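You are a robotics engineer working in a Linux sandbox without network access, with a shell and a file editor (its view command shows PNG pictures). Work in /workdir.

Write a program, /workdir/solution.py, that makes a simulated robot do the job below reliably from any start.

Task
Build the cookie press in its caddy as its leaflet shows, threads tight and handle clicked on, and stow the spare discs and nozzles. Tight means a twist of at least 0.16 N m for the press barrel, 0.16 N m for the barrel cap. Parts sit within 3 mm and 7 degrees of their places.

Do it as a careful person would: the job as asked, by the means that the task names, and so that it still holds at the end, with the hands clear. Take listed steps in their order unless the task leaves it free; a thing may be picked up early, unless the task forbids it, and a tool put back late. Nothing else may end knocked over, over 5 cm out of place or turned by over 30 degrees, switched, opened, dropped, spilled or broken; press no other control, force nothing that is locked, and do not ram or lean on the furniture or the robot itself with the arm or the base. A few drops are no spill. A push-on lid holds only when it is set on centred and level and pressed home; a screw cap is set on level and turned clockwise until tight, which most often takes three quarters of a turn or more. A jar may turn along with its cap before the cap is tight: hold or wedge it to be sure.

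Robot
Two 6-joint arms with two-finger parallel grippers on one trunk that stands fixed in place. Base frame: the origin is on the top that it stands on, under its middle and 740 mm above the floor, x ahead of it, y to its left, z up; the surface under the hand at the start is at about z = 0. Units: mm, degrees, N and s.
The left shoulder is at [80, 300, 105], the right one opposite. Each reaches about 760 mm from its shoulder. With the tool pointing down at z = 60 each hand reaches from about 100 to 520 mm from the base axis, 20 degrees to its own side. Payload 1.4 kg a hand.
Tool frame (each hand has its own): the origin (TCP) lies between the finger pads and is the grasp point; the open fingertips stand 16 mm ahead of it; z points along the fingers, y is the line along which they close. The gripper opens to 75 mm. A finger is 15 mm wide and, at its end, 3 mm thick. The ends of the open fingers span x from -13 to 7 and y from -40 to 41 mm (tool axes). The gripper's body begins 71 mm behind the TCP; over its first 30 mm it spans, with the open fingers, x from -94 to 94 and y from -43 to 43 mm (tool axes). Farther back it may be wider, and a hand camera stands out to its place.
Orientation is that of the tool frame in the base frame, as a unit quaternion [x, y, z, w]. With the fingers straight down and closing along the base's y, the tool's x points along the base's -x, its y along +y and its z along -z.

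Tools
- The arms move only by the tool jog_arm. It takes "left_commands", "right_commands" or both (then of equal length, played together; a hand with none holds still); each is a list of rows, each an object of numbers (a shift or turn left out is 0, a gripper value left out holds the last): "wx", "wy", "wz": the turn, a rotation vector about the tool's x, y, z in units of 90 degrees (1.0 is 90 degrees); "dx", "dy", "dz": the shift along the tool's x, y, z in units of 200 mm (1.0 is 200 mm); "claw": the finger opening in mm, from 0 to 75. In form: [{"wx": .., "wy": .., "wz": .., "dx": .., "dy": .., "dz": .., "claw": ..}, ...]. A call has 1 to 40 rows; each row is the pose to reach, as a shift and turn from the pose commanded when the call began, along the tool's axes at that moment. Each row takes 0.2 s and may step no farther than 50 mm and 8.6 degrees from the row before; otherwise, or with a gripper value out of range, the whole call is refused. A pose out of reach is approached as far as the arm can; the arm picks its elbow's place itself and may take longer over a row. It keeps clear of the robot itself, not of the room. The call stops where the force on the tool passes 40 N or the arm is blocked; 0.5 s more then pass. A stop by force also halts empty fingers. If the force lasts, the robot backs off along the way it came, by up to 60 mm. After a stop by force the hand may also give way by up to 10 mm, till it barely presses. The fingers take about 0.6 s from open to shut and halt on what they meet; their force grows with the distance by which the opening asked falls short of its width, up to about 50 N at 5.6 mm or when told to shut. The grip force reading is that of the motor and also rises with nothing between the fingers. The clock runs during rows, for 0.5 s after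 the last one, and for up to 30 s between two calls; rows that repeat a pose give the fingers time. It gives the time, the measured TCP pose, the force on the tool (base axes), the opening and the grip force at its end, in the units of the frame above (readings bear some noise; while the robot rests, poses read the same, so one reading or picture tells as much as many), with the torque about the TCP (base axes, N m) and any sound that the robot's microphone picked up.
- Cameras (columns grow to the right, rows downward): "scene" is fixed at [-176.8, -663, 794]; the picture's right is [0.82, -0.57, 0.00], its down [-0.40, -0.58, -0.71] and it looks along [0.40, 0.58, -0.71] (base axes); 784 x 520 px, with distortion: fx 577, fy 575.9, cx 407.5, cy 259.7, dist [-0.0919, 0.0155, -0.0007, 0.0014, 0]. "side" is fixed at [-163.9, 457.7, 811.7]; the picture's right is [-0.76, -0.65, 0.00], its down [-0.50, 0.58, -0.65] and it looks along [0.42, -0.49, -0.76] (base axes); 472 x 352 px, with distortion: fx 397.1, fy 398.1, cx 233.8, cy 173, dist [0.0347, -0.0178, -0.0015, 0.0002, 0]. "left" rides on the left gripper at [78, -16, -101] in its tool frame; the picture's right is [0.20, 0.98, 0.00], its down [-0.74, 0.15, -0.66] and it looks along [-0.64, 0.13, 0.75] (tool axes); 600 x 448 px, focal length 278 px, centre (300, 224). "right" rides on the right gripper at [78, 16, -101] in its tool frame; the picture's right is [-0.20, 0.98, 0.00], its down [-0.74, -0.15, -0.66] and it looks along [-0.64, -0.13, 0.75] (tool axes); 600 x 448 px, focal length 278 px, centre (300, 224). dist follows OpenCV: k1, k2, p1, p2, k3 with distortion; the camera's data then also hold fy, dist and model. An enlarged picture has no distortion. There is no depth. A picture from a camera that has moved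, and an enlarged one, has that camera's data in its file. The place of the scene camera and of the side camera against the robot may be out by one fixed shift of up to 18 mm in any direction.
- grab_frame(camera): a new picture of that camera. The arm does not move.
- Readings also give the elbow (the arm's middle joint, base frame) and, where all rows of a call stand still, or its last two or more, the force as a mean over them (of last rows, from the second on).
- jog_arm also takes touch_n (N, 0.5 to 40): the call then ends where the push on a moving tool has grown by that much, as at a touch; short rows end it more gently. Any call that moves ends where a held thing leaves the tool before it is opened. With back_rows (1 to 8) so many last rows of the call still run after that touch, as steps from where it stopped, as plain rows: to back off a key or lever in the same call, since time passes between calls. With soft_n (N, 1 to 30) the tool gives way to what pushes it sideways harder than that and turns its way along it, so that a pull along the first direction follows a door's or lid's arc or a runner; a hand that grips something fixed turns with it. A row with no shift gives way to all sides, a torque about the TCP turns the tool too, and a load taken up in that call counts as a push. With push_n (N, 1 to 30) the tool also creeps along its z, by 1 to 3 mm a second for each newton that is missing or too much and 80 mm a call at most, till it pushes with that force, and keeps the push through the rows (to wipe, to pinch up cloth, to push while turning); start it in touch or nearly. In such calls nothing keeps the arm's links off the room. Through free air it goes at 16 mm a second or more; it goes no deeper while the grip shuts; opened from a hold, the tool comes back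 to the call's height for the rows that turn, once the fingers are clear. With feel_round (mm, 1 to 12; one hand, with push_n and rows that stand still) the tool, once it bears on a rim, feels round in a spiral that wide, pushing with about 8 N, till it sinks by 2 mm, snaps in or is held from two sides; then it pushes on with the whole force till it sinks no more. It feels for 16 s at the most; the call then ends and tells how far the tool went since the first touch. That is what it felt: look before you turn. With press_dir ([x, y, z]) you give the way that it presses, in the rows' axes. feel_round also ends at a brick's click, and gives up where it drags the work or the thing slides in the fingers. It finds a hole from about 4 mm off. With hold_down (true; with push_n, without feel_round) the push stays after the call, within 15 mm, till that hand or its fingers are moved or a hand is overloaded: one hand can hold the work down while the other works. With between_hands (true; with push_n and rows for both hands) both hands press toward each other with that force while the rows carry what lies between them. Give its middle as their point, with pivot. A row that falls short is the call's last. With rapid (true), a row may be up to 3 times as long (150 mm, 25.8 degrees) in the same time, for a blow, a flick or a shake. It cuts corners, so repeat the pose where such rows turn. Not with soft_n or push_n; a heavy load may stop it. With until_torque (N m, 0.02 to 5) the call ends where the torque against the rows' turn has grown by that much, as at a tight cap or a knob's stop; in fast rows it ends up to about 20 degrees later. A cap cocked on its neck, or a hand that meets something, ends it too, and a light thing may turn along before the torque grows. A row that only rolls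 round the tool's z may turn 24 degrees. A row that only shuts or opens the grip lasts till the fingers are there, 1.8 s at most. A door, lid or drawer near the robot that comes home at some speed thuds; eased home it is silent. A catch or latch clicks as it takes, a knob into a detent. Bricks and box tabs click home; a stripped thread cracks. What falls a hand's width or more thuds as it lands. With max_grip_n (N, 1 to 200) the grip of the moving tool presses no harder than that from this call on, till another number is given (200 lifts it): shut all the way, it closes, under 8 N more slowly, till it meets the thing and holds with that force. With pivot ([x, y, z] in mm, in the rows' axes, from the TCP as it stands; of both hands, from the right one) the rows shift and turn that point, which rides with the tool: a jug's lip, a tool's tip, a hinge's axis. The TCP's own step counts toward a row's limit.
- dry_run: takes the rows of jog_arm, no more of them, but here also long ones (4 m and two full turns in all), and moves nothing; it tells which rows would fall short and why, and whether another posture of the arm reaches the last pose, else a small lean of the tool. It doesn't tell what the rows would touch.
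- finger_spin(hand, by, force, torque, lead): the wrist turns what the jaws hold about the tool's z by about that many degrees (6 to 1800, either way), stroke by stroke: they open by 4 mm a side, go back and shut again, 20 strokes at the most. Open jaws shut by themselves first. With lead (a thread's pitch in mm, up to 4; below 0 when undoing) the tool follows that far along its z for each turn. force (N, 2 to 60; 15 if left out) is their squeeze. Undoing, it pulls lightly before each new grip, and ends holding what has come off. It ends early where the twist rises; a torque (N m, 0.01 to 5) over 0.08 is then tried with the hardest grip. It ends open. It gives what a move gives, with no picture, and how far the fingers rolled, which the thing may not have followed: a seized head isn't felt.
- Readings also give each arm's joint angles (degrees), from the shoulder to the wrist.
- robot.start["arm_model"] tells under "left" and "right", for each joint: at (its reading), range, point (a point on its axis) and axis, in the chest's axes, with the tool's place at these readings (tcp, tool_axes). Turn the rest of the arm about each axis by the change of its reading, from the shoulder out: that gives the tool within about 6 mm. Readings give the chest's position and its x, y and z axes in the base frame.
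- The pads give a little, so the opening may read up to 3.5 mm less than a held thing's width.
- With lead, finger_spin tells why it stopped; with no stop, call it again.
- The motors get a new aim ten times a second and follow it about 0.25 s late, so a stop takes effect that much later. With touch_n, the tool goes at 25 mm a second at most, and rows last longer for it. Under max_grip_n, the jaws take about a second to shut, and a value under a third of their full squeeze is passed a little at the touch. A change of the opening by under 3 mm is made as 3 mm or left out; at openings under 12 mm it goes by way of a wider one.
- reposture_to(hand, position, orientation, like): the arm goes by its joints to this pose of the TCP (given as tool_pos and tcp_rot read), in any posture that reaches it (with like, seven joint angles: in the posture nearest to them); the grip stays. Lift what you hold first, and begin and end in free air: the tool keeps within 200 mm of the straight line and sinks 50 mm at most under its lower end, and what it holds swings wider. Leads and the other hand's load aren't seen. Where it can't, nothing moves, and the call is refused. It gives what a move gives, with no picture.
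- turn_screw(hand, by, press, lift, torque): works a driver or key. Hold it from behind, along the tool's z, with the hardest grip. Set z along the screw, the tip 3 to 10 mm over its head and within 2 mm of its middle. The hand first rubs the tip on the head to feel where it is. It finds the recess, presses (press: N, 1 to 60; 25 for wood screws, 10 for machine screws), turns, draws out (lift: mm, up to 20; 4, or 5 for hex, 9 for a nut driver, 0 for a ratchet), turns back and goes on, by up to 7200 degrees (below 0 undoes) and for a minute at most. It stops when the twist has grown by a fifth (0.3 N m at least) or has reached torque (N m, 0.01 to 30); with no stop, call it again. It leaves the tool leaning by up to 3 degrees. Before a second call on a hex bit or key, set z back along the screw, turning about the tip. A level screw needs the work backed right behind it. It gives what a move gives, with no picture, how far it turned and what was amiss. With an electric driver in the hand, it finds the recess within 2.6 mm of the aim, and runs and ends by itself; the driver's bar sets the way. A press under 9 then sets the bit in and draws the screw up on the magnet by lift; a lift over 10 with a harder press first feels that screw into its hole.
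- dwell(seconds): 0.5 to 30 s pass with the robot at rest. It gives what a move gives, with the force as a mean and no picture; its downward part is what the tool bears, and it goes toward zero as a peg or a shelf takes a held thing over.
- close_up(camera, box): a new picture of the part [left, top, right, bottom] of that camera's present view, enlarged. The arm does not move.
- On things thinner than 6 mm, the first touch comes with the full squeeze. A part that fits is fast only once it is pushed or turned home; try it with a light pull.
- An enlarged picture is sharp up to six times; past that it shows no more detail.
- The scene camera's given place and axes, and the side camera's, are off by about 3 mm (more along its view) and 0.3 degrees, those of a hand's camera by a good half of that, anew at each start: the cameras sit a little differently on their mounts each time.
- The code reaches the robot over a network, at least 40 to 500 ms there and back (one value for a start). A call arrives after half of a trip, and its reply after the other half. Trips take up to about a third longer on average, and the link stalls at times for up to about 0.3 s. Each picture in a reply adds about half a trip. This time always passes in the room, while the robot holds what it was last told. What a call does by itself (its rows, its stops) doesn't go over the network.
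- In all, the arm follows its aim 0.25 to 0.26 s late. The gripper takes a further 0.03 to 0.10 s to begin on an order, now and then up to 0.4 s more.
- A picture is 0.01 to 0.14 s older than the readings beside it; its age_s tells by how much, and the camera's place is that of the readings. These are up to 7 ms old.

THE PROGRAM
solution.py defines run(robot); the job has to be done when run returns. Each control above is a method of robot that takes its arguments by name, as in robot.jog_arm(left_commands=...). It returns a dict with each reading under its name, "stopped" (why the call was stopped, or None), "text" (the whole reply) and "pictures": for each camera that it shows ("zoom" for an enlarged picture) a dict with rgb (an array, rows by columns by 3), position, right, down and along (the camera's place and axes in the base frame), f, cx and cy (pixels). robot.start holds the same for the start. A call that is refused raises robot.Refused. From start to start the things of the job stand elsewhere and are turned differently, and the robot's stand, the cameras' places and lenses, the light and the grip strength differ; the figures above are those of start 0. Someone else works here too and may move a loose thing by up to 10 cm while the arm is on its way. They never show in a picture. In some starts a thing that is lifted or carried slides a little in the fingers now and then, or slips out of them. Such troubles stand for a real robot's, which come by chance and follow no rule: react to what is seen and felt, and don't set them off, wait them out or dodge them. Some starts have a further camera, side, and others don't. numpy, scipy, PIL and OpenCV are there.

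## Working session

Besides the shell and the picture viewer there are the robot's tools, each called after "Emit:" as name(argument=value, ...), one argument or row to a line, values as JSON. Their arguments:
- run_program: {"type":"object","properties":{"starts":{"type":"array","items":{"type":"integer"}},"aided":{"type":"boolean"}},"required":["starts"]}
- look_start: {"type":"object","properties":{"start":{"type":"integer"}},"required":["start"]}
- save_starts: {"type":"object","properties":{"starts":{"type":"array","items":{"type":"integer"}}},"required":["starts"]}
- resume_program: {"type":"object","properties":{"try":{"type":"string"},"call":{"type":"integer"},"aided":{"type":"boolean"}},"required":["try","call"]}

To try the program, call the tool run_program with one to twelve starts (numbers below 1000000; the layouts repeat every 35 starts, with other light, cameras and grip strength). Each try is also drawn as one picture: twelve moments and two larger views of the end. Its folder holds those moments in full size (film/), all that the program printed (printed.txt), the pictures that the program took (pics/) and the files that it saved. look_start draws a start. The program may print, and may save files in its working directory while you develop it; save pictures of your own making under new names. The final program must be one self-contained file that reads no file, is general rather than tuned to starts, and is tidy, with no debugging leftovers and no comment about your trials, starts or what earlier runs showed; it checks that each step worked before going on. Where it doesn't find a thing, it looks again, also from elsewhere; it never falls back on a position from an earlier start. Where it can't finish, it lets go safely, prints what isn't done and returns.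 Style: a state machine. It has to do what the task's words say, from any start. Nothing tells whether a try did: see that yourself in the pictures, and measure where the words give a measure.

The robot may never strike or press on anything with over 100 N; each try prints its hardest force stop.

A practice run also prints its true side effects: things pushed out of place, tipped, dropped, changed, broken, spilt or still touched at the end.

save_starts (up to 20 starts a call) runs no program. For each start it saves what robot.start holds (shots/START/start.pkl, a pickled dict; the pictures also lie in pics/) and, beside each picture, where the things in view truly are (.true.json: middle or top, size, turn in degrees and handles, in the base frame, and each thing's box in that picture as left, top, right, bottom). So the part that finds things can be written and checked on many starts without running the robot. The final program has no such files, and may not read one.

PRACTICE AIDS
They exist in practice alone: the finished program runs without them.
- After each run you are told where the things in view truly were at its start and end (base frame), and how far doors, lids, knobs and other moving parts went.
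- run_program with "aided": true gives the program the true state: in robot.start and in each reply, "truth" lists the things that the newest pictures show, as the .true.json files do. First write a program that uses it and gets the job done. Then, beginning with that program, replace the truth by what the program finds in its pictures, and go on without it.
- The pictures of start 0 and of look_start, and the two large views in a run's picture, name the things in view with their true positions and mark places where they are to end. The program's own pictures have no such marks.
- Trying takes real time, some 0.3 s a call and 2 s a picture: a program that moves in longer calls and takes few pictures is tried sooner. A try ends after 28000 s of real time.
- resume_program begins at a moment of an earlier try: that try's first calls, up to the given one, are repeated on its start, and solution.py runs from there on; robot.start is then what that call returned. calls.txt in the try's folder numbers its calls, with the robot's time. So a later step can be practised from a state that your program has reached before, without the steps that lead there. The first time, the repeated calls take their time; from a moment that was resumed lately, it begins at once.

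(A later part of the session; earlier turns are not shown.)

```bash
cd /workdir; wc -l src/*; cat dev/mk.sh; cat src/e_world.py
```

```text
    89 src/a_geom.py
   395 src/b_vision.py
   146 src/c_shapes.py
   276 src/d_arm.py
   290 src/e_world.py
   134 src/f_plan.py
   249 src/g_sight.py
   586 src/h_job.py
  2165 total
#!/bin/bash
# mk.sh [extra dev files] -> solution.py ; always refreshes dev/sol.py (library only)
cd /workdir; cat src/*.py > dev/sol.py
cat dev/sol.py > solution.py; for f in "$@"; do cat dev/$f >> solution.py; done
# ---------------------------------------------------------------- things, grips and room to move

Kind = namedtuple('Kind', 'shape skin least_match sure_match grips spins rests')
Grip = namedtuple('Grip', 'pose width lean cost')

PAD = 10.0
FLIP = turn(X, 180)
ANY_SPIN = np.arange(0, 360, 5.0)
LEANS = (0, 10, 20, 30, 40, 50, 60, 70, -15, -30, -45, -60)
LYING_LEANS = (90, 110, -90)


def side_grips(width, floors, cost=0.0, leans=LEANS):
    """Grips across a thing's axis, leaning off it, whose fingertips stay above one of the floors."""
    grips = []
    for rank, floor in enumerate(floors):
        for lean in leans:
            height = floor + (16 - PAD) * np.cos(np.radians(lean)) + 7 * abs(np.sin(np.radians(lean)))
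            grips.append(Grip(shift(z=height) @ turn(Y, 180 - lean) @ shift(z=-PAD), width, lean,
                              cost + 6 * rank + 0.25 * min(abs(lean), 60) + 0.3 * np.clip(max(-lean, lean - 40), 0, 30)))
    return grips


def make_kind(shape, matches, grips=(), spins=ANY_SPIN, rests=(np.eye(4),)):
    """matches tells how well the edges must fit where the thing is expected, and how well anywhere else."""
    skin = [polygon(radius, z, 10) for _, _, middle, _, _, half, radius in shape.blocks
            for z in np.linspace(middle - half, middle + half, 2 + int(half / 8))]
    return Kind(shape, np.vstack(skin), *matches, list(grips), spins, rests)


def disc_kind(paint):
    by_faces = Grip(turn(X, 90) @ shift(z=-18), 4.0, 90, 0.0)
    return make_kind(disc_shape(paint), (0.4 if paint == 'red' else 0.3, 0.52), [by_faces] + side_grips(40, [-0.4], 30),
                     rests=[shift(z=2)])


KINDS = {
    'caddy': make_kind(caddy_shape(), (0.38, 0.6), spins=[0]),
    'drainer': make_kind(drainer_shape(), (0.34, 0.57), spins=[0]),
    'nozzle': make_kind(nozzle_shape(), (0.5, 0.6), side_grips(22, [3.5])),
    'ring': make_kind(ring_shape(), (0.35, 0.48),
                      [grip._replace(pose=turn(Z, 30) @ grip.pose) for grip in side_grips(52, [11.5])],
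                      np.arange(0, 360, 60.0)),
    'barrel': make_kind(barrel_shape(), (0.55, 0.62), side_grips(43, [65, 85, 45]) + side_grips(43, [50], leans=LYING_LEANS),
                        rests=[np.eye(4), shift(z=27.5) @ turn(Y, 93)]),
    'plunger': make_kind(plunger_shape(), (0.45, 0.64), side_grips(10, [132, 100, 60])),
    'cap': make_kind(cap_shape(), (0.42, 0.56), side_grips(53, [4])),
    'handle': make_kind(handle_shape(), (0.36, 0.52), side_grips(36, [13])),
    **{paint: disc_kind(paint) for paint in ('red', *SLOTS)},
}


class Thing:
    """A part of the job. It stands on the table, rides on another thing, is in a hand or is missing."""

    def __init__(self, name):
        self.name, self.kind, self.shape = name, KINDS[name], KINDS[name].shape
        self.base = self.local = self.last_seen = self.last_place = None

    @property
    def pose(self):
        if isinstance(self.base, Arm):
            return self.base.tool() @ self.local
        return self.local if self.base is None else self.base.pose @ self.local

    @property
    def middle(self):
        return carry(self.pose, [self.shape.middle])[0]

    @property
    def root(self):
        return self.base if isinstance(self.base, Thing) else self

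    @property
    def known(self):
        return self.root.local is not None

    @property
    def standing(self):
        return self.known and not isinstance(self.base, Arm)

    def shown_by(self, fit, expected):
        """Whether a fit is good enough to be this thing; the farther from its expected pose, the better it must be."""
        distance = length((fit.pose - expected)[:3, 3])
        return fit.match > self.kind.least_match + np.clip(0.015 * (distance - 4), 0, 0.12)

    def unspun(self, pose, like):
        """The pose without any turn about the thing's own axis that can't be seen."""
        return pose @ turn(Z, heading((invert(pose) @ like)[:3, X])) if len(self.kind.spins) > 6 else pose

    def put(self, local, base=None):
        self.base, self.local = base, local

    def lose(self):
        if self.known:
            self.last_seen, self.last_place = self.middle, (self.local, self.base) if self.standing else None
        self.put(None)


def box_corners(shape, pose, margin=0.0):
    return carry(pose, grid(*zip(shape.low - margin, shape.high + margin)))


def behind_backdrop(points):
    """Whether points lie behind the slanted plane along which leaflets lean at the back of the table."""
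    return points[..., X] > 505 + 0.5 * points[..., Z]


class Furniture:
    """Whatever stands about besides the job's things, as distances in a grid of cells."""

    CELL = 10.0
    CORNER = np.array([-400.0, -1100.0, 0.0])
    CELLS = (125, 220, 70)
    MARGIN = 8.0

    def __init__(self):
        places = self.CORNER + self.CELL * np.moveaxis(np.indices(self.CELLS), 0, -1)
        x, y, z = np.moveaxis(places, -1, 0)
        self.fixed = (np.hypot(x + 0.31 * np.maximum(z - 60, 0), y) < np.where(z < 90, 50, 32)) | (x > 690)
        self.fixed |= (z < 5) & (np.abs(x - 60) < 35) & (np.abs(np.abs(y) - 300) < 100)
        self.doubtful = ((z < 195) | (behind_backdrop(places) & (z < 295))) & (x > -60) & ~self.fixed
        self.doubtful &= np.hypot(x - 60, np.abs(y) - 300) > 115
        self.places = places[self.doubtful].astype(np.float32)
        self.seen_through = np.zeros(len(self.places), bool)
        self.votes = np.zeros(len(self.places), np.int8)
        self.margin = self.MARGIN
        self.build([])

    def carve(self, view):
        """Notes the cells through which the view sees the bare table or something that is known."""
        pixels = view.project(self.places)
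        shown = view.shows(pixels) & (length(self.places - view.eye) < 650)
        cluttered, known = view.pick(closed(view.strange, 18), pixels), view.pick(view.known, pixels)
        ends = view.eye + (self.places - view.eye) * (view.eye[Z] / np.maximum(view.eye[Z] - self.places[:, Z:], 1))
        harmless = known | (behind_backdrop(ends) & ~behind_backdrop(self.places))
        self.seen_through |= shown & ~cluttered & ~known
        self.votes += shown * np.where(harmless, 1, -1).astype(np.int8)

    def build(self, known):
        """Keeps what no view has cleared, as far as it could stand on the table beside the known shapes."""
        low = np.flatnonzero(self.places[:, Z] < 15)
        for shape, pose in known:
            self.seen_through[low[shape.distance(carry(invert(pose), self.places[low])) < 32]] = True
        taken = np.zeros(self.CELLS, bool)
        taken[self.doubtful] = ~self.seen_through & (self.votes <= 0)
        for level in range(1, 31):
            below = taken[..., level - 1]
            taken[..., level] &= ndimage.binary_dilation(below, np.ones((3, 3))) if level % 2 else below
        taken[..., 0] = False
        taken[..., 8:22] |= taken[..., 6:20]
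        self.field = (ndimage.distance_transform_edt(~(taken | self.fixed)) * self.CELL).astype(np.float32)

    def distance(self, points):
        cells = np.moveaxis((points - self.CORNER) / self.CELL, -1, 0)
        return ndimage.map_coordinates(self.field, cells, order=1, mode='nearest')


class NoWay(Setback):
    """No free way was found, and the arm has not moved."""


class World:
    """What is known of the table, and the ways that an arm can take over it while the other one rests or holds a part."""

    JOINT_LEVERS = np.array([5, 5, 4, 3, 3, 1.5])
    WAY_MARGIN = 14.0

    def __init__(self, arms, things):
        self.arms, self.things = arms, things
        self.furniture = Furniture()
        self.random = np.random.default_rng(0)

    def named(self, name):
        return [thing for thing in self.things if thing.name == name]

    def riders(self, base):
        return [thing for thing in self.things if thing.base is base]

    def whole(self, base, without=()):
        """One shape for a thing and all that rides on it."""
        shape = Shape()
        shape.include(base.shape, np.eye(4))
        for rider in self.riders(base):
            if rider not in without:
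                shape.include(rider.shape, rider.local)
        return shape

    def shapes(self, without=()):
        return [(thing.shape, thing.pose) for thing in self.things
                if thing.known and thing not in without and thing.root not in without]

    def scene(self, without=()):
        """The shapes that may be in the way of a camera."""
        return self.shapes(without) + [arm.fingers() for arm in self.arms]

    def obstacles(self, without=()):
        """The things that stand about, and the room within which a missing one may be."""
        shapes = [(thing.shape, thing.pose) for thing in self.things if thing.standing and thing not in without]
        for thing in self.things:
            if thing.local is None and thing.last_seen is not None:
                room = Shape()
                room.enclose(grid([-130, 130], [-130, 130], [0, self.whole(thing).high[Z]]))
                room.block(0, room.high[Z], 130)
                shapes.append((room, shift(*thing.last_seen[:2])))
        return shapes

    def ground(self, spots):
        """The height of what a loose thing would rest on at these spots."""
        heights = np.zeros(len(spots))
        for name, top in (('caddy', DECK), ('drainer', 6.0)):
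            for tray in self.named(name):
                if tray.known:
                    heights[(np.abs(carry(invert(tray.pose), spots)) < tray.shape.high)[:, :2].all(1)] = top
        return heights

    def clearance(self, arm, angles, opening, obstacles, load=None):
        """How much room the arm, and the points that it carries, have beyond their margins."""
        load = np.zeros((0, 3)) if load is None else load
        spheres, as_read = (np.concatenate([arm.body(links, opening), carry(links[:, 5], load)], 1)
                            for links in (arm.links(angles), chain(arm.side, angles)))
        link, radius, margin = np.vstack([arm.spheres[:, [0, 4, 5]], np.tile([6, 0, 2], (len(load), 1))]).T
        trunk, hand, moving = link <= 1, link >= 4, link >= 2
        own = length(as_read[:, hand, None] - as_read[:, None, trunk]) - radius[hand, None] - radius[trunk]
        foot = np.maximum(np.abs(as_read[:, link == 5] - [60, arm.side * 300, 0]) - FOOT_BOX, 0)
        foot = length(foot) - radius[link == 5]
        gaps = [np.maximum(own - 14, (own - 7) / 3), np.maximum(foot - 14, (foot - 5) / 4)]
        spheres, size = spheres[:, moving], (radius + margin)[moving]
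        gaps += [spheres[..., 2] - size, self.furniture.distance(spheres) - size - self.furniture.margin]
        for other in self.arms:
            if other is not arm:
                big = other.spheres[:, 4] > 10
                theirs = other.body(other.links(other.angles if other.load else REST), 75)[big]
                gaps.append(length(spheres[:, size > 9, None] - theirs) - size[size > 9, None] - other.spheres[big, 4] - 35)
        room = np.min([gap.reshape(len(angles), -1).min(1) for gap in gaps], 0)
        for shape, pose in obstacles:
            local = carry(invert(pose), spheres)
            rows, columns = np.nonzero(((local > shape.low - size[:, None] - 30)
                                        & (local < shape.high + size[:, None] + 30)).all(-1))
            np.minimum.at(room, rows, shape.distance(local[rows, columns]) - size[columns])
        return np.minimum(room, 30)

    def route(self, arm, goal, opening):
        """Corners of a free way from the arm's angles to the goal, or None."""
        obstacles = self.obstacles() + [(other.load.shape, other.load.pose) for other in self.arms
                                        if other.load and other is not arm]
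        load = carry(arm.load.local, arm.load.kind.skin) if arm.load else None
        ends = np.array([arm.angles, goal])
        room_at_ends = self.clearance(arm, ends, opening, obstacles, load)

        def free(angles):
            from_ends = length((angles[:, None] - ends) * self.JOINT_LEVERS)
            need = np.minimum((room_at_ends - 1.5 + 0.15 * from_ends).min(1), self.WAY_MARGIN)
            return (self.clearance(arm, angles, opening, obstacles, load) >= need) & (joint_room(angles) >= 0)

        raised = grid([0], [-6, -14, -25, -40], [0, -10], [0], [0], [0])
        nodes = [*(ends[:, None] + raised).reshape(-1, 6), *(np.r_[end[0], REST[1:]] for end in ends)]
        around = ends[self.random.integers(2, size=160)] + self.random.normal([0, -14, -5, 0, 0, 0], [15, 14, 14, 10, 12, 25], (160, 6))
        nodes = np.vstack([nodes, around])
        nodes = np.vstack([ends, nodes[free(nodes)]])
        spans = length((nodes[:, None] - nodes) * self.JOINT_LEVERS)
        costs, checked = spans + 40, set()
        for _ in range(250):
            before = dijkstra(costs, indices=1, return_predecessors=True)[1]
            way = [0]
            while way[-1] > 1 or len(way) == 1:
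                way.append(before[way[-1]])
            if way[-1] < 0:
                return None
            for a, b in zip(way, way[1:]):
                if (a, b) not in checked and not free(np.linspace(nodes[a], nodes[b], 2 + int(spans[a, b] / 10))).all():
                    costs[a, b] = costs[b, a] = np.inf
                    break
                checked |= {(a, b), (b, a)}
            else:
                return nodes[way[1:]]
        return None

    def travel(self, arm, goal, opening=None):
        for other in self.arms:
            if other is not arm and not other.load and np.abs(other.angles - REST).max() > 5 and goal is not REST:
                self.travel(other, REST)
        if not arm.in_step:
            arm.get_in_step()
        corners = self.route(arm, goal, max(opening or 0, arm.opening))
        if corners is None:
            raise NoWay(f'the {arm.name} arm has no free way')
        arm.follow(corners, opening)
```

```bash
cd /workdir; cat src/h_job.py | head -c 29000
```

```text
# ---------------------------------------------------------------- the job

class Step:
    """A part and its seat in the caddy's frame.

    The part first meets its mate mouth mm above the place where it comes to rest, and the
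    finish, if there is one, takes it another sink mm down to the seat.
    """

    def __init__(self, name, seat, mouth, leans, finish=None, sink=0.0):
        self.name, self.seat, self.mouth, self.leans, self.finish, self.sink = name, seat, mouth, leans, finish, sink
        self.stowing = name == 'nozzle' or name in SLOTS
        self.play = 1.5 if finish == 'drop' else 2.8
        self.lift = sink + mouth + 20
        self.part, self.setbacks, self.misses, self.turned = None, 0, 0, 0.0
        self.loose = self.sought = False

    def needs_witness(self):
        """Whether the hand's own camera won't do: the part is too long for it, or has missed before."""
        return self.mouth > 100 or self.misses > 0

    def awkwardness(self, world, arm, thing, tool, grip):
        """What the finish adds to the cost of holding the part at its seat like that."""
        if self.finish == 'screw':
            low, high = swing_range(world, arm, thing, tool, (tool @ invert(grip.pose))[:3, 3], loose_opening(grip))
            return 1500 / (high - low) if high - low >= 35 else np.inf
        if self.finish == 'press':
            return 3 * max(16 + arm.solve(tool)[3] - JOINT_HIGH[3], 0)
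        return 0.0


class Swing:
    """The arc on which a hand screws a part on, and how many strokes running have met the torque."""

    def __init__(self, tool, centre, low, high):
        self.tool, self.centre, self.low, self.high, self.stops = tool, centre, low, high, 0

    def angle(self, tool):
        return twist_between(self.tool, tool)[5]

    def path(self, start, end, pace, rise):
        angles = np.linspace(start, end, 2 + int(abs(end - start) / pace))[1:]
        return swung(raised(self.tool, rise), self.centre, angles)


def leaflet_steps():
    return [
        *(Step(paint, shift(*at, 34) @ turn(X, 90), 14, (90, 90)) for paint, at in SLOTS.items()),
        *(Step('nozzle', shift(*at, DECK), 14, (-30, 50)) for at in PEGS),
        Step('ring', shift(z=DECK), 9, (-30, 50)),
        Step('red', shift(z=41), 3, (-30, 40), 'drop'),
        Step('barrel', shift(z=33), 4, (-15, 30), 'screw', 5.5),
        Step('plunger', shift(z=43), 115, (0, 60)),
        Step('cap', shift(z=146), 51, (0, 50), 'screw', 6.0),
        Step('handle', shift(z=191.3), 11, (0, 50), 'press', 1.2),
    ]


class Job:
    """The state machine: each state is a method that returns the next state, or None at the end."""

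    SETBACKS_PER_STEP = 12
    MOST_STATES = 900
    TIGHT_TORQUE = 0.35

    def __init__(self, robot):
        self.robot = robot
        self.arms = [Arm(robot, 'left', 1), Arm(robot, 'right', -1)]
        names = ['caddy', 'drainer', 'cap', 'ring', 'handle', 'barrel', 'plunger', *['nozzle'] * 4, *DRAINER_PLACES]
        self.world = World(self.arms, [Thing(name) for name in names])
        self.caddy, drainer = self.world.things[:2]
        for paint, place in DRAINER_PLACES.items():
            self.world.named(paint)[0].put(place, drainer)
        self.survey, self.calibration = Survey(self.world), Calibration(self.arms, self.caddy)
        self.steps = leaflet_steps()
        self.step, self.arm = self.steps[0], self.arms[0]
        self.thing = self.plan = self.place = self.site = self.tool = self.swing = None
        self.resume = self.wake

    def run(self, state):
        for _ in range(self.MOST_STATES):
            trace('state', self, state)
            try:
                state = state()
            except (Setback, self.robot.Refused, ValueError, IndexError) as trouble:
                print(f'Setback: {trouble}')
                trace('trouble', trouble)
                self.step.setbacks += 1
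                state = self.recover if self.step.setbacks < 1.5 * self.SETBACKS_PER_STEP else None
            if state is None:
                break
        for last_act in (self.lay_down, self.park):
            try:
                last_act()
            except (Setback, self.robot.Refused) as trouble:
                print(f'Setback: {trouble}')

    # ---- getting to know the table

    def wake(self):
        for arm in self.arms:
            arm.get_in_step()
            lifted = np.r_[arm.aim[0], max(arm.aim[1] - 32, REST[1]), arm.aim[2:]]
            arm.follow([lifted, np.r_[arm.aim[0], REST[1:]], REST])
        self.resume = self.find_caddy
        return self.find_caddy

    def find_caddy(self):
        ahead = self.survey.nearness([[290, y] for y in range(-300, 1, 50)], 300)
        self.survey.search([self.caddy], ahead, 8, UNCALIBRATED)
        self.survey.views = []
        if not self.caddy.known:
            raise Setback('the caddy is not to be seen')
        self.calibration.forget_caddy()
        return self.calibrate

    def calibrate(self):
        """Learns each arm's errors by looking at the caddy from several postures."""
        caddy = self.caddy
        for arm in sorted(self.arms, key=lambda arm: -arm.side * caddy.middle[Y]):
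            good = 0
            for _ in range(8):
                deck = carry(caddy.pose, grid(np.linspace(-140, 140, 6), [-45, 45], [DECK]))
                if good == 5 or not self.survey.lookouts[arm].face(deck):
                    break
                reach, turns = (50, range(-8, 9, 2)) if good < 2 else (15, (0,))
                view = arm.look(box_corners(caddy.shape, caddy.pose, reach))
                fit = relocate(caddy.shape, caddy.pose, view, [arm.fingers()], reach, turns, UNCALIBRATED)
                trace('calibrate', caddy, view, caddy.shape, fit)
                good += fit.match > 0.5 and self.calibration.update(arm, view, fit)
            if good < 2 and arm.side * caddy.middle[Y] > -200:
                caddy.put(None)
                raise Setback('the caddy is not where it was seen')
        self.resume = self.take_stock
        return self.take_stock

    def take_stock(self):
        things = self.world.things
        around = np.exp(-((Survey.PLACES[:, Y] - self.caddy.middle[Y]) / 560) ** 4)
        self.survey.search([thing for thing in things if thing.local is None], around, 14)
        self.survey.chart([thing.middle for thing in things if thing.known], 5)
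        self.resume = self.choose
        return self.choose

    def seek(self):
        """Looks for what is missing, first where it was last seen."""
        missing = [thing for thing in self.world.things if thing.local is None]
        last = [thing.last_seen for thing in missing if thing.last_seen is not None]
        needed = [self.caddy] + [thing.root for thing in self.world.named(self.step.name)]
        if last:
            self.survey.search(missing, self.survey.nearness(last, 130), 4)
        if not all(thing.known for thing in needed):
            self.survey.search(missing, self.survey.nearness([thing.middle for thing in self.world.things
                                                              if thing.known] + last, 300), 8)
        if not all(thing.known for thing in needed):
            self.step.setbacks += 2
        for thing in missing:
            if thing.local is None and thing.last_place:
                thing.put(*thing.last_place)
        self.survey.chart()
        return self.choose

    # ---- taking a part

    def choose(self):
        """Picks the next step of the leaflet and plans the next move of its part."""
        if self.arm.load:
            return self.replan if self.caddy.known or self.step.setbacks >= self.SETBACKS_PER_STEP else self.seek
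        left = [step for step in self.steps if not step.part
                and not (step.stowing and step.setbacks >= self.SETBACKS_PER_STEP)]
        if not left or left[0].setbacks >= self.SETBACKS_PER_STEP:
            return None
        if left[0] is not self.step:
            self.world.furniture.margin = Furniture.MARGIN
            for arm in self.arms:
                arm.troubles = []
        self.step = step = left[0]
        placed = [other.part for other in self.steps]
        things = [thing for thing in self.world.named(step.name) if thing not in placed and thing.known]
        if not things or not self.caddy.known:
            return self.seek
        goal = self.caddy.pose @ step.seat
        for self.thing in sorted(things, key=lambda thing: length(thing.pose[:3, 3] - goal[:3, 3])):
            if self.thing.local is step.seat and not step.loose:
                return self.check
            self.plan = plan_transfer(self.world, self.thing, step, goal)
            if self.plan:
                self.arm = self.plan.arm
                return self.approach
        return self.review

    def review(self):
        """No way was found: looks anew at the part and at what stands round it, and accepts narrower gaps."""
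        thing, furniture = self.thing, self.world.furniture
        furniture.margin = max(furniture.margin - 3, -4)
        arm = max(self.arms, key=lambda arm: arm.side * thing.middle[Y])
        corners = box_corners(thing.shape, thing.pose, 30)
        if not thing.base and self.survey.lookouts[arm].face(corners):
            view = arm.look(corners, 4)
            fit = relocate(thing.shape, thing.pose, view, self.world.scene([thing]), 25, (-6, 0, 6))
            trace('approach', thing, view, thing.shape, fit)
            if not thing.shown_by(fit, thing.pose):
                thing.lose()
                raise Setback(f'the {thing.name} part is not where it was')
            thing.put(levelled(fit.pose, thing.pose))
        self.survey.chart([thing.middle, (self.caddy.pose @ self.step.seat)[:3, 3]], 3)
        raise Setback(f'there is no way to take the {thing.name} part to its place')

    def refit(self, base, arm, view, without=()):
        """Where a tray and its load are in the arm's view, or in a wider one; else the tray is given up for lost."""
        shape = self.world.whole(base, without)
        scene = self.world.scene([base]) + [(thing.shape, thing.pose) for thing in without]
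        for wider in (False, True):
            view = arm.look(box_corners(shape, base.pose, 10)) if wider else view
            fit = relocate(shape, base.pose, view, scene, 14, (-3, 0, 3), (4, 4, 2, 0.6, 0.6, 1.5))
            trace('refit', base, view, shape, fit)
            if base.shown_by(fit, base.pose):
                base.put(levelled(fit.pose, base.pose))
                return fit.pose
        base.lose()
        raise Setback(f'the {base.name} is not where it was')

    def approach(self):
        """Hovers over the part and sees where exactly it is."""
        arm, thing, grip, source = self.arm, self.thing, self.plan.grip, self.plan.source
        self.world.travel(arm, arm.solve(raised(source.place @ grip.pose, source.rise)), wide_opening(grip))
        view = arm.look(box_corners(thing.shape, source.place, 40 if thing.base else 22), 4)
        guess = source.place
        if thing.base:
            guess = invert(thing.base.pose) @ guess
            guess = self.refit(thing.base, arm, view) @ guess
            fit = align(thing.shape, guess, [view], self.world.scene([thing]), guess, (1, 1, 0.7, 1, 1, 1))
        else:
            fit = relocate(thing.shape, guess, view, self.world.scene([thing]), 20, (-6, 0, 6))
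        trace('approach', thing, view, thing.shape, fit)
        if not thing.shown_by(fit, guess):
            thing.lose()
            raise Setback(f'the {thing.name} part is not where it was')
        self.place = thing.unspun(fit.pose, source.place)
        if not thing.base:
            thing.put(levelled(self.place @ invert(source.place) @ thing.pose, thing.pose))
        moved = twist_between(source.place, self.place)
        if max(length(moved[:3]), length(moved[3:])) > 9:
            self.step.setbacks += 0.5
            return self.choose
        return self.grasp

    def holding(self):
        width = self.plan.grip.width
        return max(width - 5, 0.8) < self.arm.opening < width + 2.5

    def grasp(self):
        arm, thing, grip, rise = self.arm, self.thing, self.plan.grip, self.plan.source.rise
        self.tool = self.place @ grip.pose
        arm.settle(raised(self.tool, 0.8 * rise), within=1.5)
        arm.settle(raised(self.tool, 14))
        arm.settle(self.tool, 7)
        if length(twist_between(self.tool, arm.tool())[:3]) > 3.5:
            raise Setback(f'the fingers did not get round the {thing.name} part')
        arm.set_jaws(0, 6)
        trace('grasp', self)
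        if not self.holding():
            arm.set_jaws(wide_opening(grip))
            if self.step.setbacks > 1:
                thing.lose()
            raise Setback(f'the {thing.name} part was not gripped')
        if self.step.loose and thing.local is self.step.seat:
            self.site = self.place
            return self.fasten
        planned = invert(grip.pose)
        thing.put(nudge(planned, twist_between(planned, invert(arm.tool()) @ self.place) * [1, 0, 1, 0, 1, 0]), arm)
        arm.load = thing
        arm.glide(raised(self.tool, rise), 15)
        return self.bring

    # ---- bringing it to its place

    def replan(self):
        """Plans anew for the grip that the hand now has."""
        thing, step = self.thing, self.step
        if step.setbacks >= self.SETBACKS_PER_STEP:
            return self.abandon
        plan = plan_transfer(self.world, thing, step, self.caddy.pose @ step.seat, self.held())
        if plan is None:
            return self.abandon
        self.plan = plan
        return self.bring

    def abandon(self):
        """Chooses any free place on the table for the part in the hand."""
        thing, held = self.thing, self.held()
        for drop in (0, 5, 12, 25):
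            for pose in stops_for(self.world, thing, thing.pose):
                for stance in stances(self.world, self.arm, thing, raised(pose, drop), {0: held}, loose_opening, 40).values():
                    self.plan = self.plan._replace(grip=held, target=stance, final=False)
                    return self.bring
        raise Setback(f'there is no place to put the {thing.name} part down')

    def has_slid(self):
        slid = twist_between(self.plan.grip.pose, invert(self.thing.local))
        return max(length(slid[:3]), length(slid[3:])) > 7

    def held(self):
        """The grip that the hand has on its part."""
        grip = self.plan.grip
        if not self.has_slid():
            return grip._replace(cost=0.0)
        pose = invert(self.thing.local)
        return grip._replace(pose=pose, lean=np.degrees(np.arctan2(-pose[Z, X], -pose[Z, Z])) if grip.width > 5 else grip.lean)

    def see_grip(self, views, leeway=(2.5, 0.7, 2.5, 0.7, 2.5, 0.7)):
        """Measures how the part sits between the fingers; tells whether the views showed that."""
        thing, tool, scene = self.thing, self.arm.tool(), self.world.scene([self.thing])
        fit = align(thing.shape, thing.pose, views, scene, thing.pose, leeway, tool[:3, :3])
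        trace('in hand', thing, views[-1], thing.shape, fit, scene=scene)
        if fit.match < 0.62:
            slid = slid_fit(thing.shape, thing.pose, tool @ shift(z=PAD), views, scene, leeway)
            trace('slid', thing, views[0], thing.shape, slid, scene=scene)
            fit = slid if slid.match > max(fit.match + 0.12, thing.kind.sure_match) else fit
        if fit.match > max(thing.kind.least_match, 0.35):
            thing.put(invert(tool) @ thing.unspun(fit.pose, thing.pose), self.arm)
        return fit.match > thing.kind.least_match

    def bring(self):
        """Carries the part over its place and looks at both."""
        arm, thing, plan, step = self.arm, self.thing, self.plan, self.step
        self.world.travel(arm, arm.solve(raised(plan.target.place @ plan.grip.pose, plan.target.rise)))
        if not self.holding():
            raise Setback(f'the {thing.name} part has left the hand')
        corners = box_corners(thing.shape, thing.pose, 12)
        if plan.final:
            self.site, self.place = self.caddy.pose, invert(self.caddy.pose) @ plan.target.place
            if step.needs_witness():
                return self.witness
            view = arm.look(np.vstack([corners, self.around_seat()]))
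            self.site = self.refit(self.caddy, arm, view)
            if not self.see_grip([view]):
                return self.witness
        else:
            self.see_grip([arm.look(corners)])
        return self.replan if self.has_slid() else self.insert if plan.final else self.set_down

    def witness(self):
        """The other hand looks from two sides at how the part hangs over its mate."""
        helper = next(arm for arm in self.arms if arm is not self.arm)
        mouth = raised(self.site @ self.step.seat, self.step.sink + self.step.mouth)[:3, 3]
        points, views = mouth + grid([-40, 40], [-40, 40], [-35, 55]), []
        for _ in range(2):
            if self.survey.lookouts[helper].face(points, [self.site[:3, Z]] + [view.eye - mouth for view in views]):
                views.append(helper.look(points))
                views[-1].move(self.site @ invert(self.refit(self.caddy, helper, views[-1])))
                self.caddy.put(self.site)
        self.world.travel(helper, REST)
        seen = bool(views) and self.see_grip(views, (4, 4, 3, 1.5, 2.5, 1.5))
        if not seen and self.step.misses > 1 and self.step.name not in DRAINER_PLACES:
            return self.abandon
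        return self.replan if self.has_slid() else self.insert

    def around_seat(self):
        """Points round the part's seat, down to the deck, for a camera to take in."""
        seat = self.step.seat[:3, 3]
        return carry(self.caddy.pose, grid(seat[X] + np.array([-55, 55]), seat[Y] + np.array([-55, 55]),
                                           [DECK, min(seat[Z] + self.step.mouth, 158)]))

    def height(self):
        return self.arm.tool()[Z, 3] - self.tool[Z, 3]

    def lower(self, height):
        """Lowers the part in stages to that height over its place; tells whether it got there untouched."""
        start = self.height()
        for aim in np.linspace(start, height, 2 + int(abs(start - height) / 16))[1:]:
            self.arm.glide(raised(self.tool, aim), 8)
            if self.height() > aim + 7:
                return False
        self.arm.settle(raised(self.tool, height), within=1.5)
        return True

    def set_down(self):
        self.tool = self.plan.target.place @ invert(self.thing.local)
        if self.lower(12):
            self.arm.glide(raised(self.tool, -4), 5)
        self.let_go(self.plan.target.place, None)
        return self.choose

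    def let_go(self, local, base):
        arm = self.arm
        arm.glide(raised(self.tool, max(self.height(), 0) - 1.5))
        arm.set_jaws(loose_opening(self.plan.grip))
        arm.load = None
        self.thing.put(local, base)
        arm.glide(raised(self.tool, self.plan.target.rise), 15)

    def insert(self):
        arm, thing, step = self.arm, self.thing, self.step
        mouth, step.turned, step.sought, arm.sounds = step.sink + step.mouth, 0.0, False, ''
        self.tool = self.site @ self.place @ invert(thing.local)
        if not self.lower(mouth + 8):
            return self.miss
        if not step.needs_witness():
            self.site = self.refit(self.caddy, arm, arm.look(self.around_seat()))
        aside = 1.3 * np.sqrt(max(step.misses - 1, 0)) * turn(Z, 137.5 * step.misses)[:3, X]
        self.tool = shift(*aside) @ self.site @ self.place @ invert(thing.local)
        arm.settle(raised(self.tool, mouth + 3), 5)
        for aim in [*np.arange(mouth - 10, step.sink, -13), step.sink - 5]:
            limit = max(aim + 6, step.sink + 4) + 5 * (step.finish == 'drop')
            arm.glide(raised(self.tool, aim), 5 if aim > mouth - 12 else 8)
            trace('down', self, aim)
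            if self.height() > limit or step.finish == 'drop':
                arm.stir(raised(self.tool, max(aim - 3, self.height() - 10)))
                trace('down', self, 'stirred')
            if self.height() > limit:
                return self.miss
        return self.fasten if step.sink else self.release

    def miss(self):
        """The part has stopped short. It may have slid in the fingers and be home; else it is lifted off again."""
        arm, thing, step = self.arm, self.thing, self.step
        arm.glide(raised(self.tool, self.height() - 2))
        if step.finish == 'screw':
            self.see_grip([arm.look(box_corners(thing.shape, thing.pose, 30))])
            off = twist_between(self.site @ self.place, thing.pose)
            if self.has_slid() and length(off[:2]) < 4 and off[Z] < step.sink + 4 and length(off[3:5]) < 4:
                self.tool = raised(arm.tool(), -step.sink)
                return self.fasten
        step.misses += 1
        arm.glide(raised(self.tool, max(self.plan.target.rise, self.height() + 15)), 10)
        raise Setback(f'the {thing.name} part did not go in')

    def fasten(self):
        """From here on the part counts as sitting on its mate, and is not lifted any more."""
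        self.arm.load, self.step.loose = None, True
        self.thing.put(self.step.seat, self.caddy)
        return self.press if self.step.finish == 'press' else self.start_screwing

    def start_screwing(self):
        arm = self.arm
        self.swing = Swing(self.tool, self.site[:3, 3], *swing_range(self.world, arm, self.thing, self.tool, self.site[:3, 3],
                                                                     loose_opening(self.plan.grip)))
        arm.send([arm.solve(raised(self.tool, self.thread_left() - 7))] * 2)
        return self.stroke

    def thread_left(self):
        """About how far the part still has to sink."""
        return self.step.sink * max(1 - self.step.turned / 750, 0)

    def stroke(self):
        """Turns the part clockwise, as far as the wrist goes or until the torque is met."""
        arm, step, swing = self.arm, self.step, self.swing
        start = swing.angle(arm.tool())
        path = swing.path(start, swing.low, 2 if swing.stops else 4, self.thread_left() - 7)
        ran = arm.send(arm.within_limits(arm.solve(path)), until_torque=self.TIGHT_TORQUE)
        turned = start - swing.angle(arm.tool())
        trace('stroke', self, start, start - turned, step.turned)
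        if not ran and 'torque' not in str(arm.reading['stopped']):
            raise Setback(f'the {step.name} could not be turned')
        swing.stops = 0 if ran else 1 if turned > 12 else swing.stops + 1
        step.turned += turned
        if step.turned > 2000:
            step.setbacks = self.SETBACKS_PER_STEP
            raise Setback(f'the {step.name} does not get tight')
        return self.swing_back

    def swing_back(self):
        """Lets go and swings back for a new grip. The thread is tight once a fresh stroke met the torque at once."""
        arm, swing, tight = self.arm, self.swing, self.swing.stops > 1
        if not arm.in_step:
            arm.get_in_step()
        start = swing.angle(arm.tool())
        arm.goal = arm.aim
        arm.glide(swing.path(start, start, 1, self.thread_left())[-1])
        arm.set_jaws(loose_opening(self.plan.grip))
        path = arm.solve(swing.path(start, 0 if tight else swing.high, 6, self.thread_left()))
        if not arm.send(arm.within_limits([*path, path[-1]])):
            raise Setback(f'the hand met something as it swung round the {self.step.name}')
        arm.goal = arm.aim
        if tight:
            self.step.loose = False
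            arm.glide(raised(self.tool, self.plan.target.rise), 15)
            return self.check
        arm.set_jaws(0, 6)
        if not self.holding():
            raise Setback(f'the {self.step.name} was not gripped again')
        return self.stroke

    def press(self):
        """Pushes the handle down, harder and harder, until it clicks."""
        arm, step = self.arm, self.step
        touching = arm.solve(raised(self.tool, self.height() - 1))
        for force in range(6, 34, 3):
            if 'snap' in arm.sounds or not arm.send([arm.within_limits(touching + arm.lead_for([0, 0, -force]))] * 4):
                break
            trace('down', self, force)
        step.loose = 'snap' not in arm.sounds
        if not arm.in_step:
            arm.get_in_step()
        arm.follow([touching])
        self.let_go(step.seat, self.caddy)
        if step.loose:
            raise Setback('the handle did not click')
        return self.check

    def release(self):
        self.let_go(self.step.seat, self.caddy)
        return self.check

    def check(self):
        """Looks whether the part sits where it should, from elsewhere too while there is doubt."""
        arm, thing, step, astray = self.arm, self.thing, self.step, None
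        lookout = self.survey.lookouts[arm]
        for look in range(3):
            corners = box_corners(thing.shape, thing.pose, 5)
            points = np.vstack([self.around_seat(), corners])
            if (look or not lookout.faces(points, thing.pose[:3, Z])) and not lookout.face(points, [thing.pose[:3, Z]]):
                break
            view = arm.look(points)
            site = self.refit(self.caddy, arm, view, [thing])
            view.move(self.caddy.pose @ invert(site))
            seat = thing.pose
            fit = align(thing.shape, seat, [view], self.world.scene([thing]), seat, (2, 2, 3, 3, 3, 3))
            trace('check', thing, view, thing.shape, fit, seat=seat)
            if thing.shown_by(fit, seat):
                off = length(np.cross((fit.pose - seat)[:3, 3], unit(seat[:3, 3] - view.eye)))
                if off < step.play and angle_between(fit.pose[:3, Z], seat[:3, Z]) < 2 * step.play:
                    step.part = thing
                    return self.choose
                astray = invert(self.caddy.pose) @ fit.pose
        if astray is not None:
            thing.put(astray, self.caddy)
        elif step.sought:
            print(f'The {thing.name} part went in by feel and lies nowhere else, but is hard to see.')
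            step.part = thing
            return self.choose
        else:
            thing.lose()
            step.sought = True
        raise Setback(f'the {thing.name} part is not in its place')

    # ---- trouble and the end

    def recover(self):
        """Notes whether the hand still holds its part, and gets it clear."""
        for arm in self.arms:
            if not arm.in_step:
                arm.get_in_step()
        arm = self.arm
        arm.troubles = arm.troubles[-6:] + [arm.angles]
        if arm.load and not self.holding():
            arm.load.lose()
            arm.load = None
        if self.plan and not arm.load and 0.8 < arm.opening < loose_opening(self.plan.grip) - 3:
            arm.set_jaws(loose_opening(self.plan.grip))
        tool = arm.tool()
        for rise in (50, 30, 15):
            if tool[Z, 3] < 200 and joint_room(arm.solve(raised(tool, rise))) > 1:
                arm.goal = arm.aim
                arm.glide(raised(tool, rise))
                break
        return self.resume

    def lay_down(self):
        """Lowers a part that is still in the hand until it touches, and lets go of it."""
        arm, thing = self.arm, self.arm.load
        if thing:
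            arm.get_in_step()
            tool, drop = arm.tool(), carry(thing.pose, thing.kind.skin)[:, Z].min()
            path = arm.solve(raised(tool, -np.arange(0, max(drop, 0) + 5, 5)))
            arm.send(path[joint_room(path) > 0], touch_n=6)
            arm.get_in_step()
            arm.set_jaws(loose_opening(self.plan.grip))
            thing.put(thing.pose)
            arm.load = None
            arm.glide(tool)

    def park(self):
        for arm in self.arms:
            self.world.travel(arm, REST)

    def report(self):
        undone = [step.name for step in self.steps if not step.part]
        print('Not done: ' + ', '.join(undone) if undone else 'The press is built and the spare parts are stowed.')


def run(robot):
    job = Job(robot)
    job.run(job.wake)
    job.report()
```

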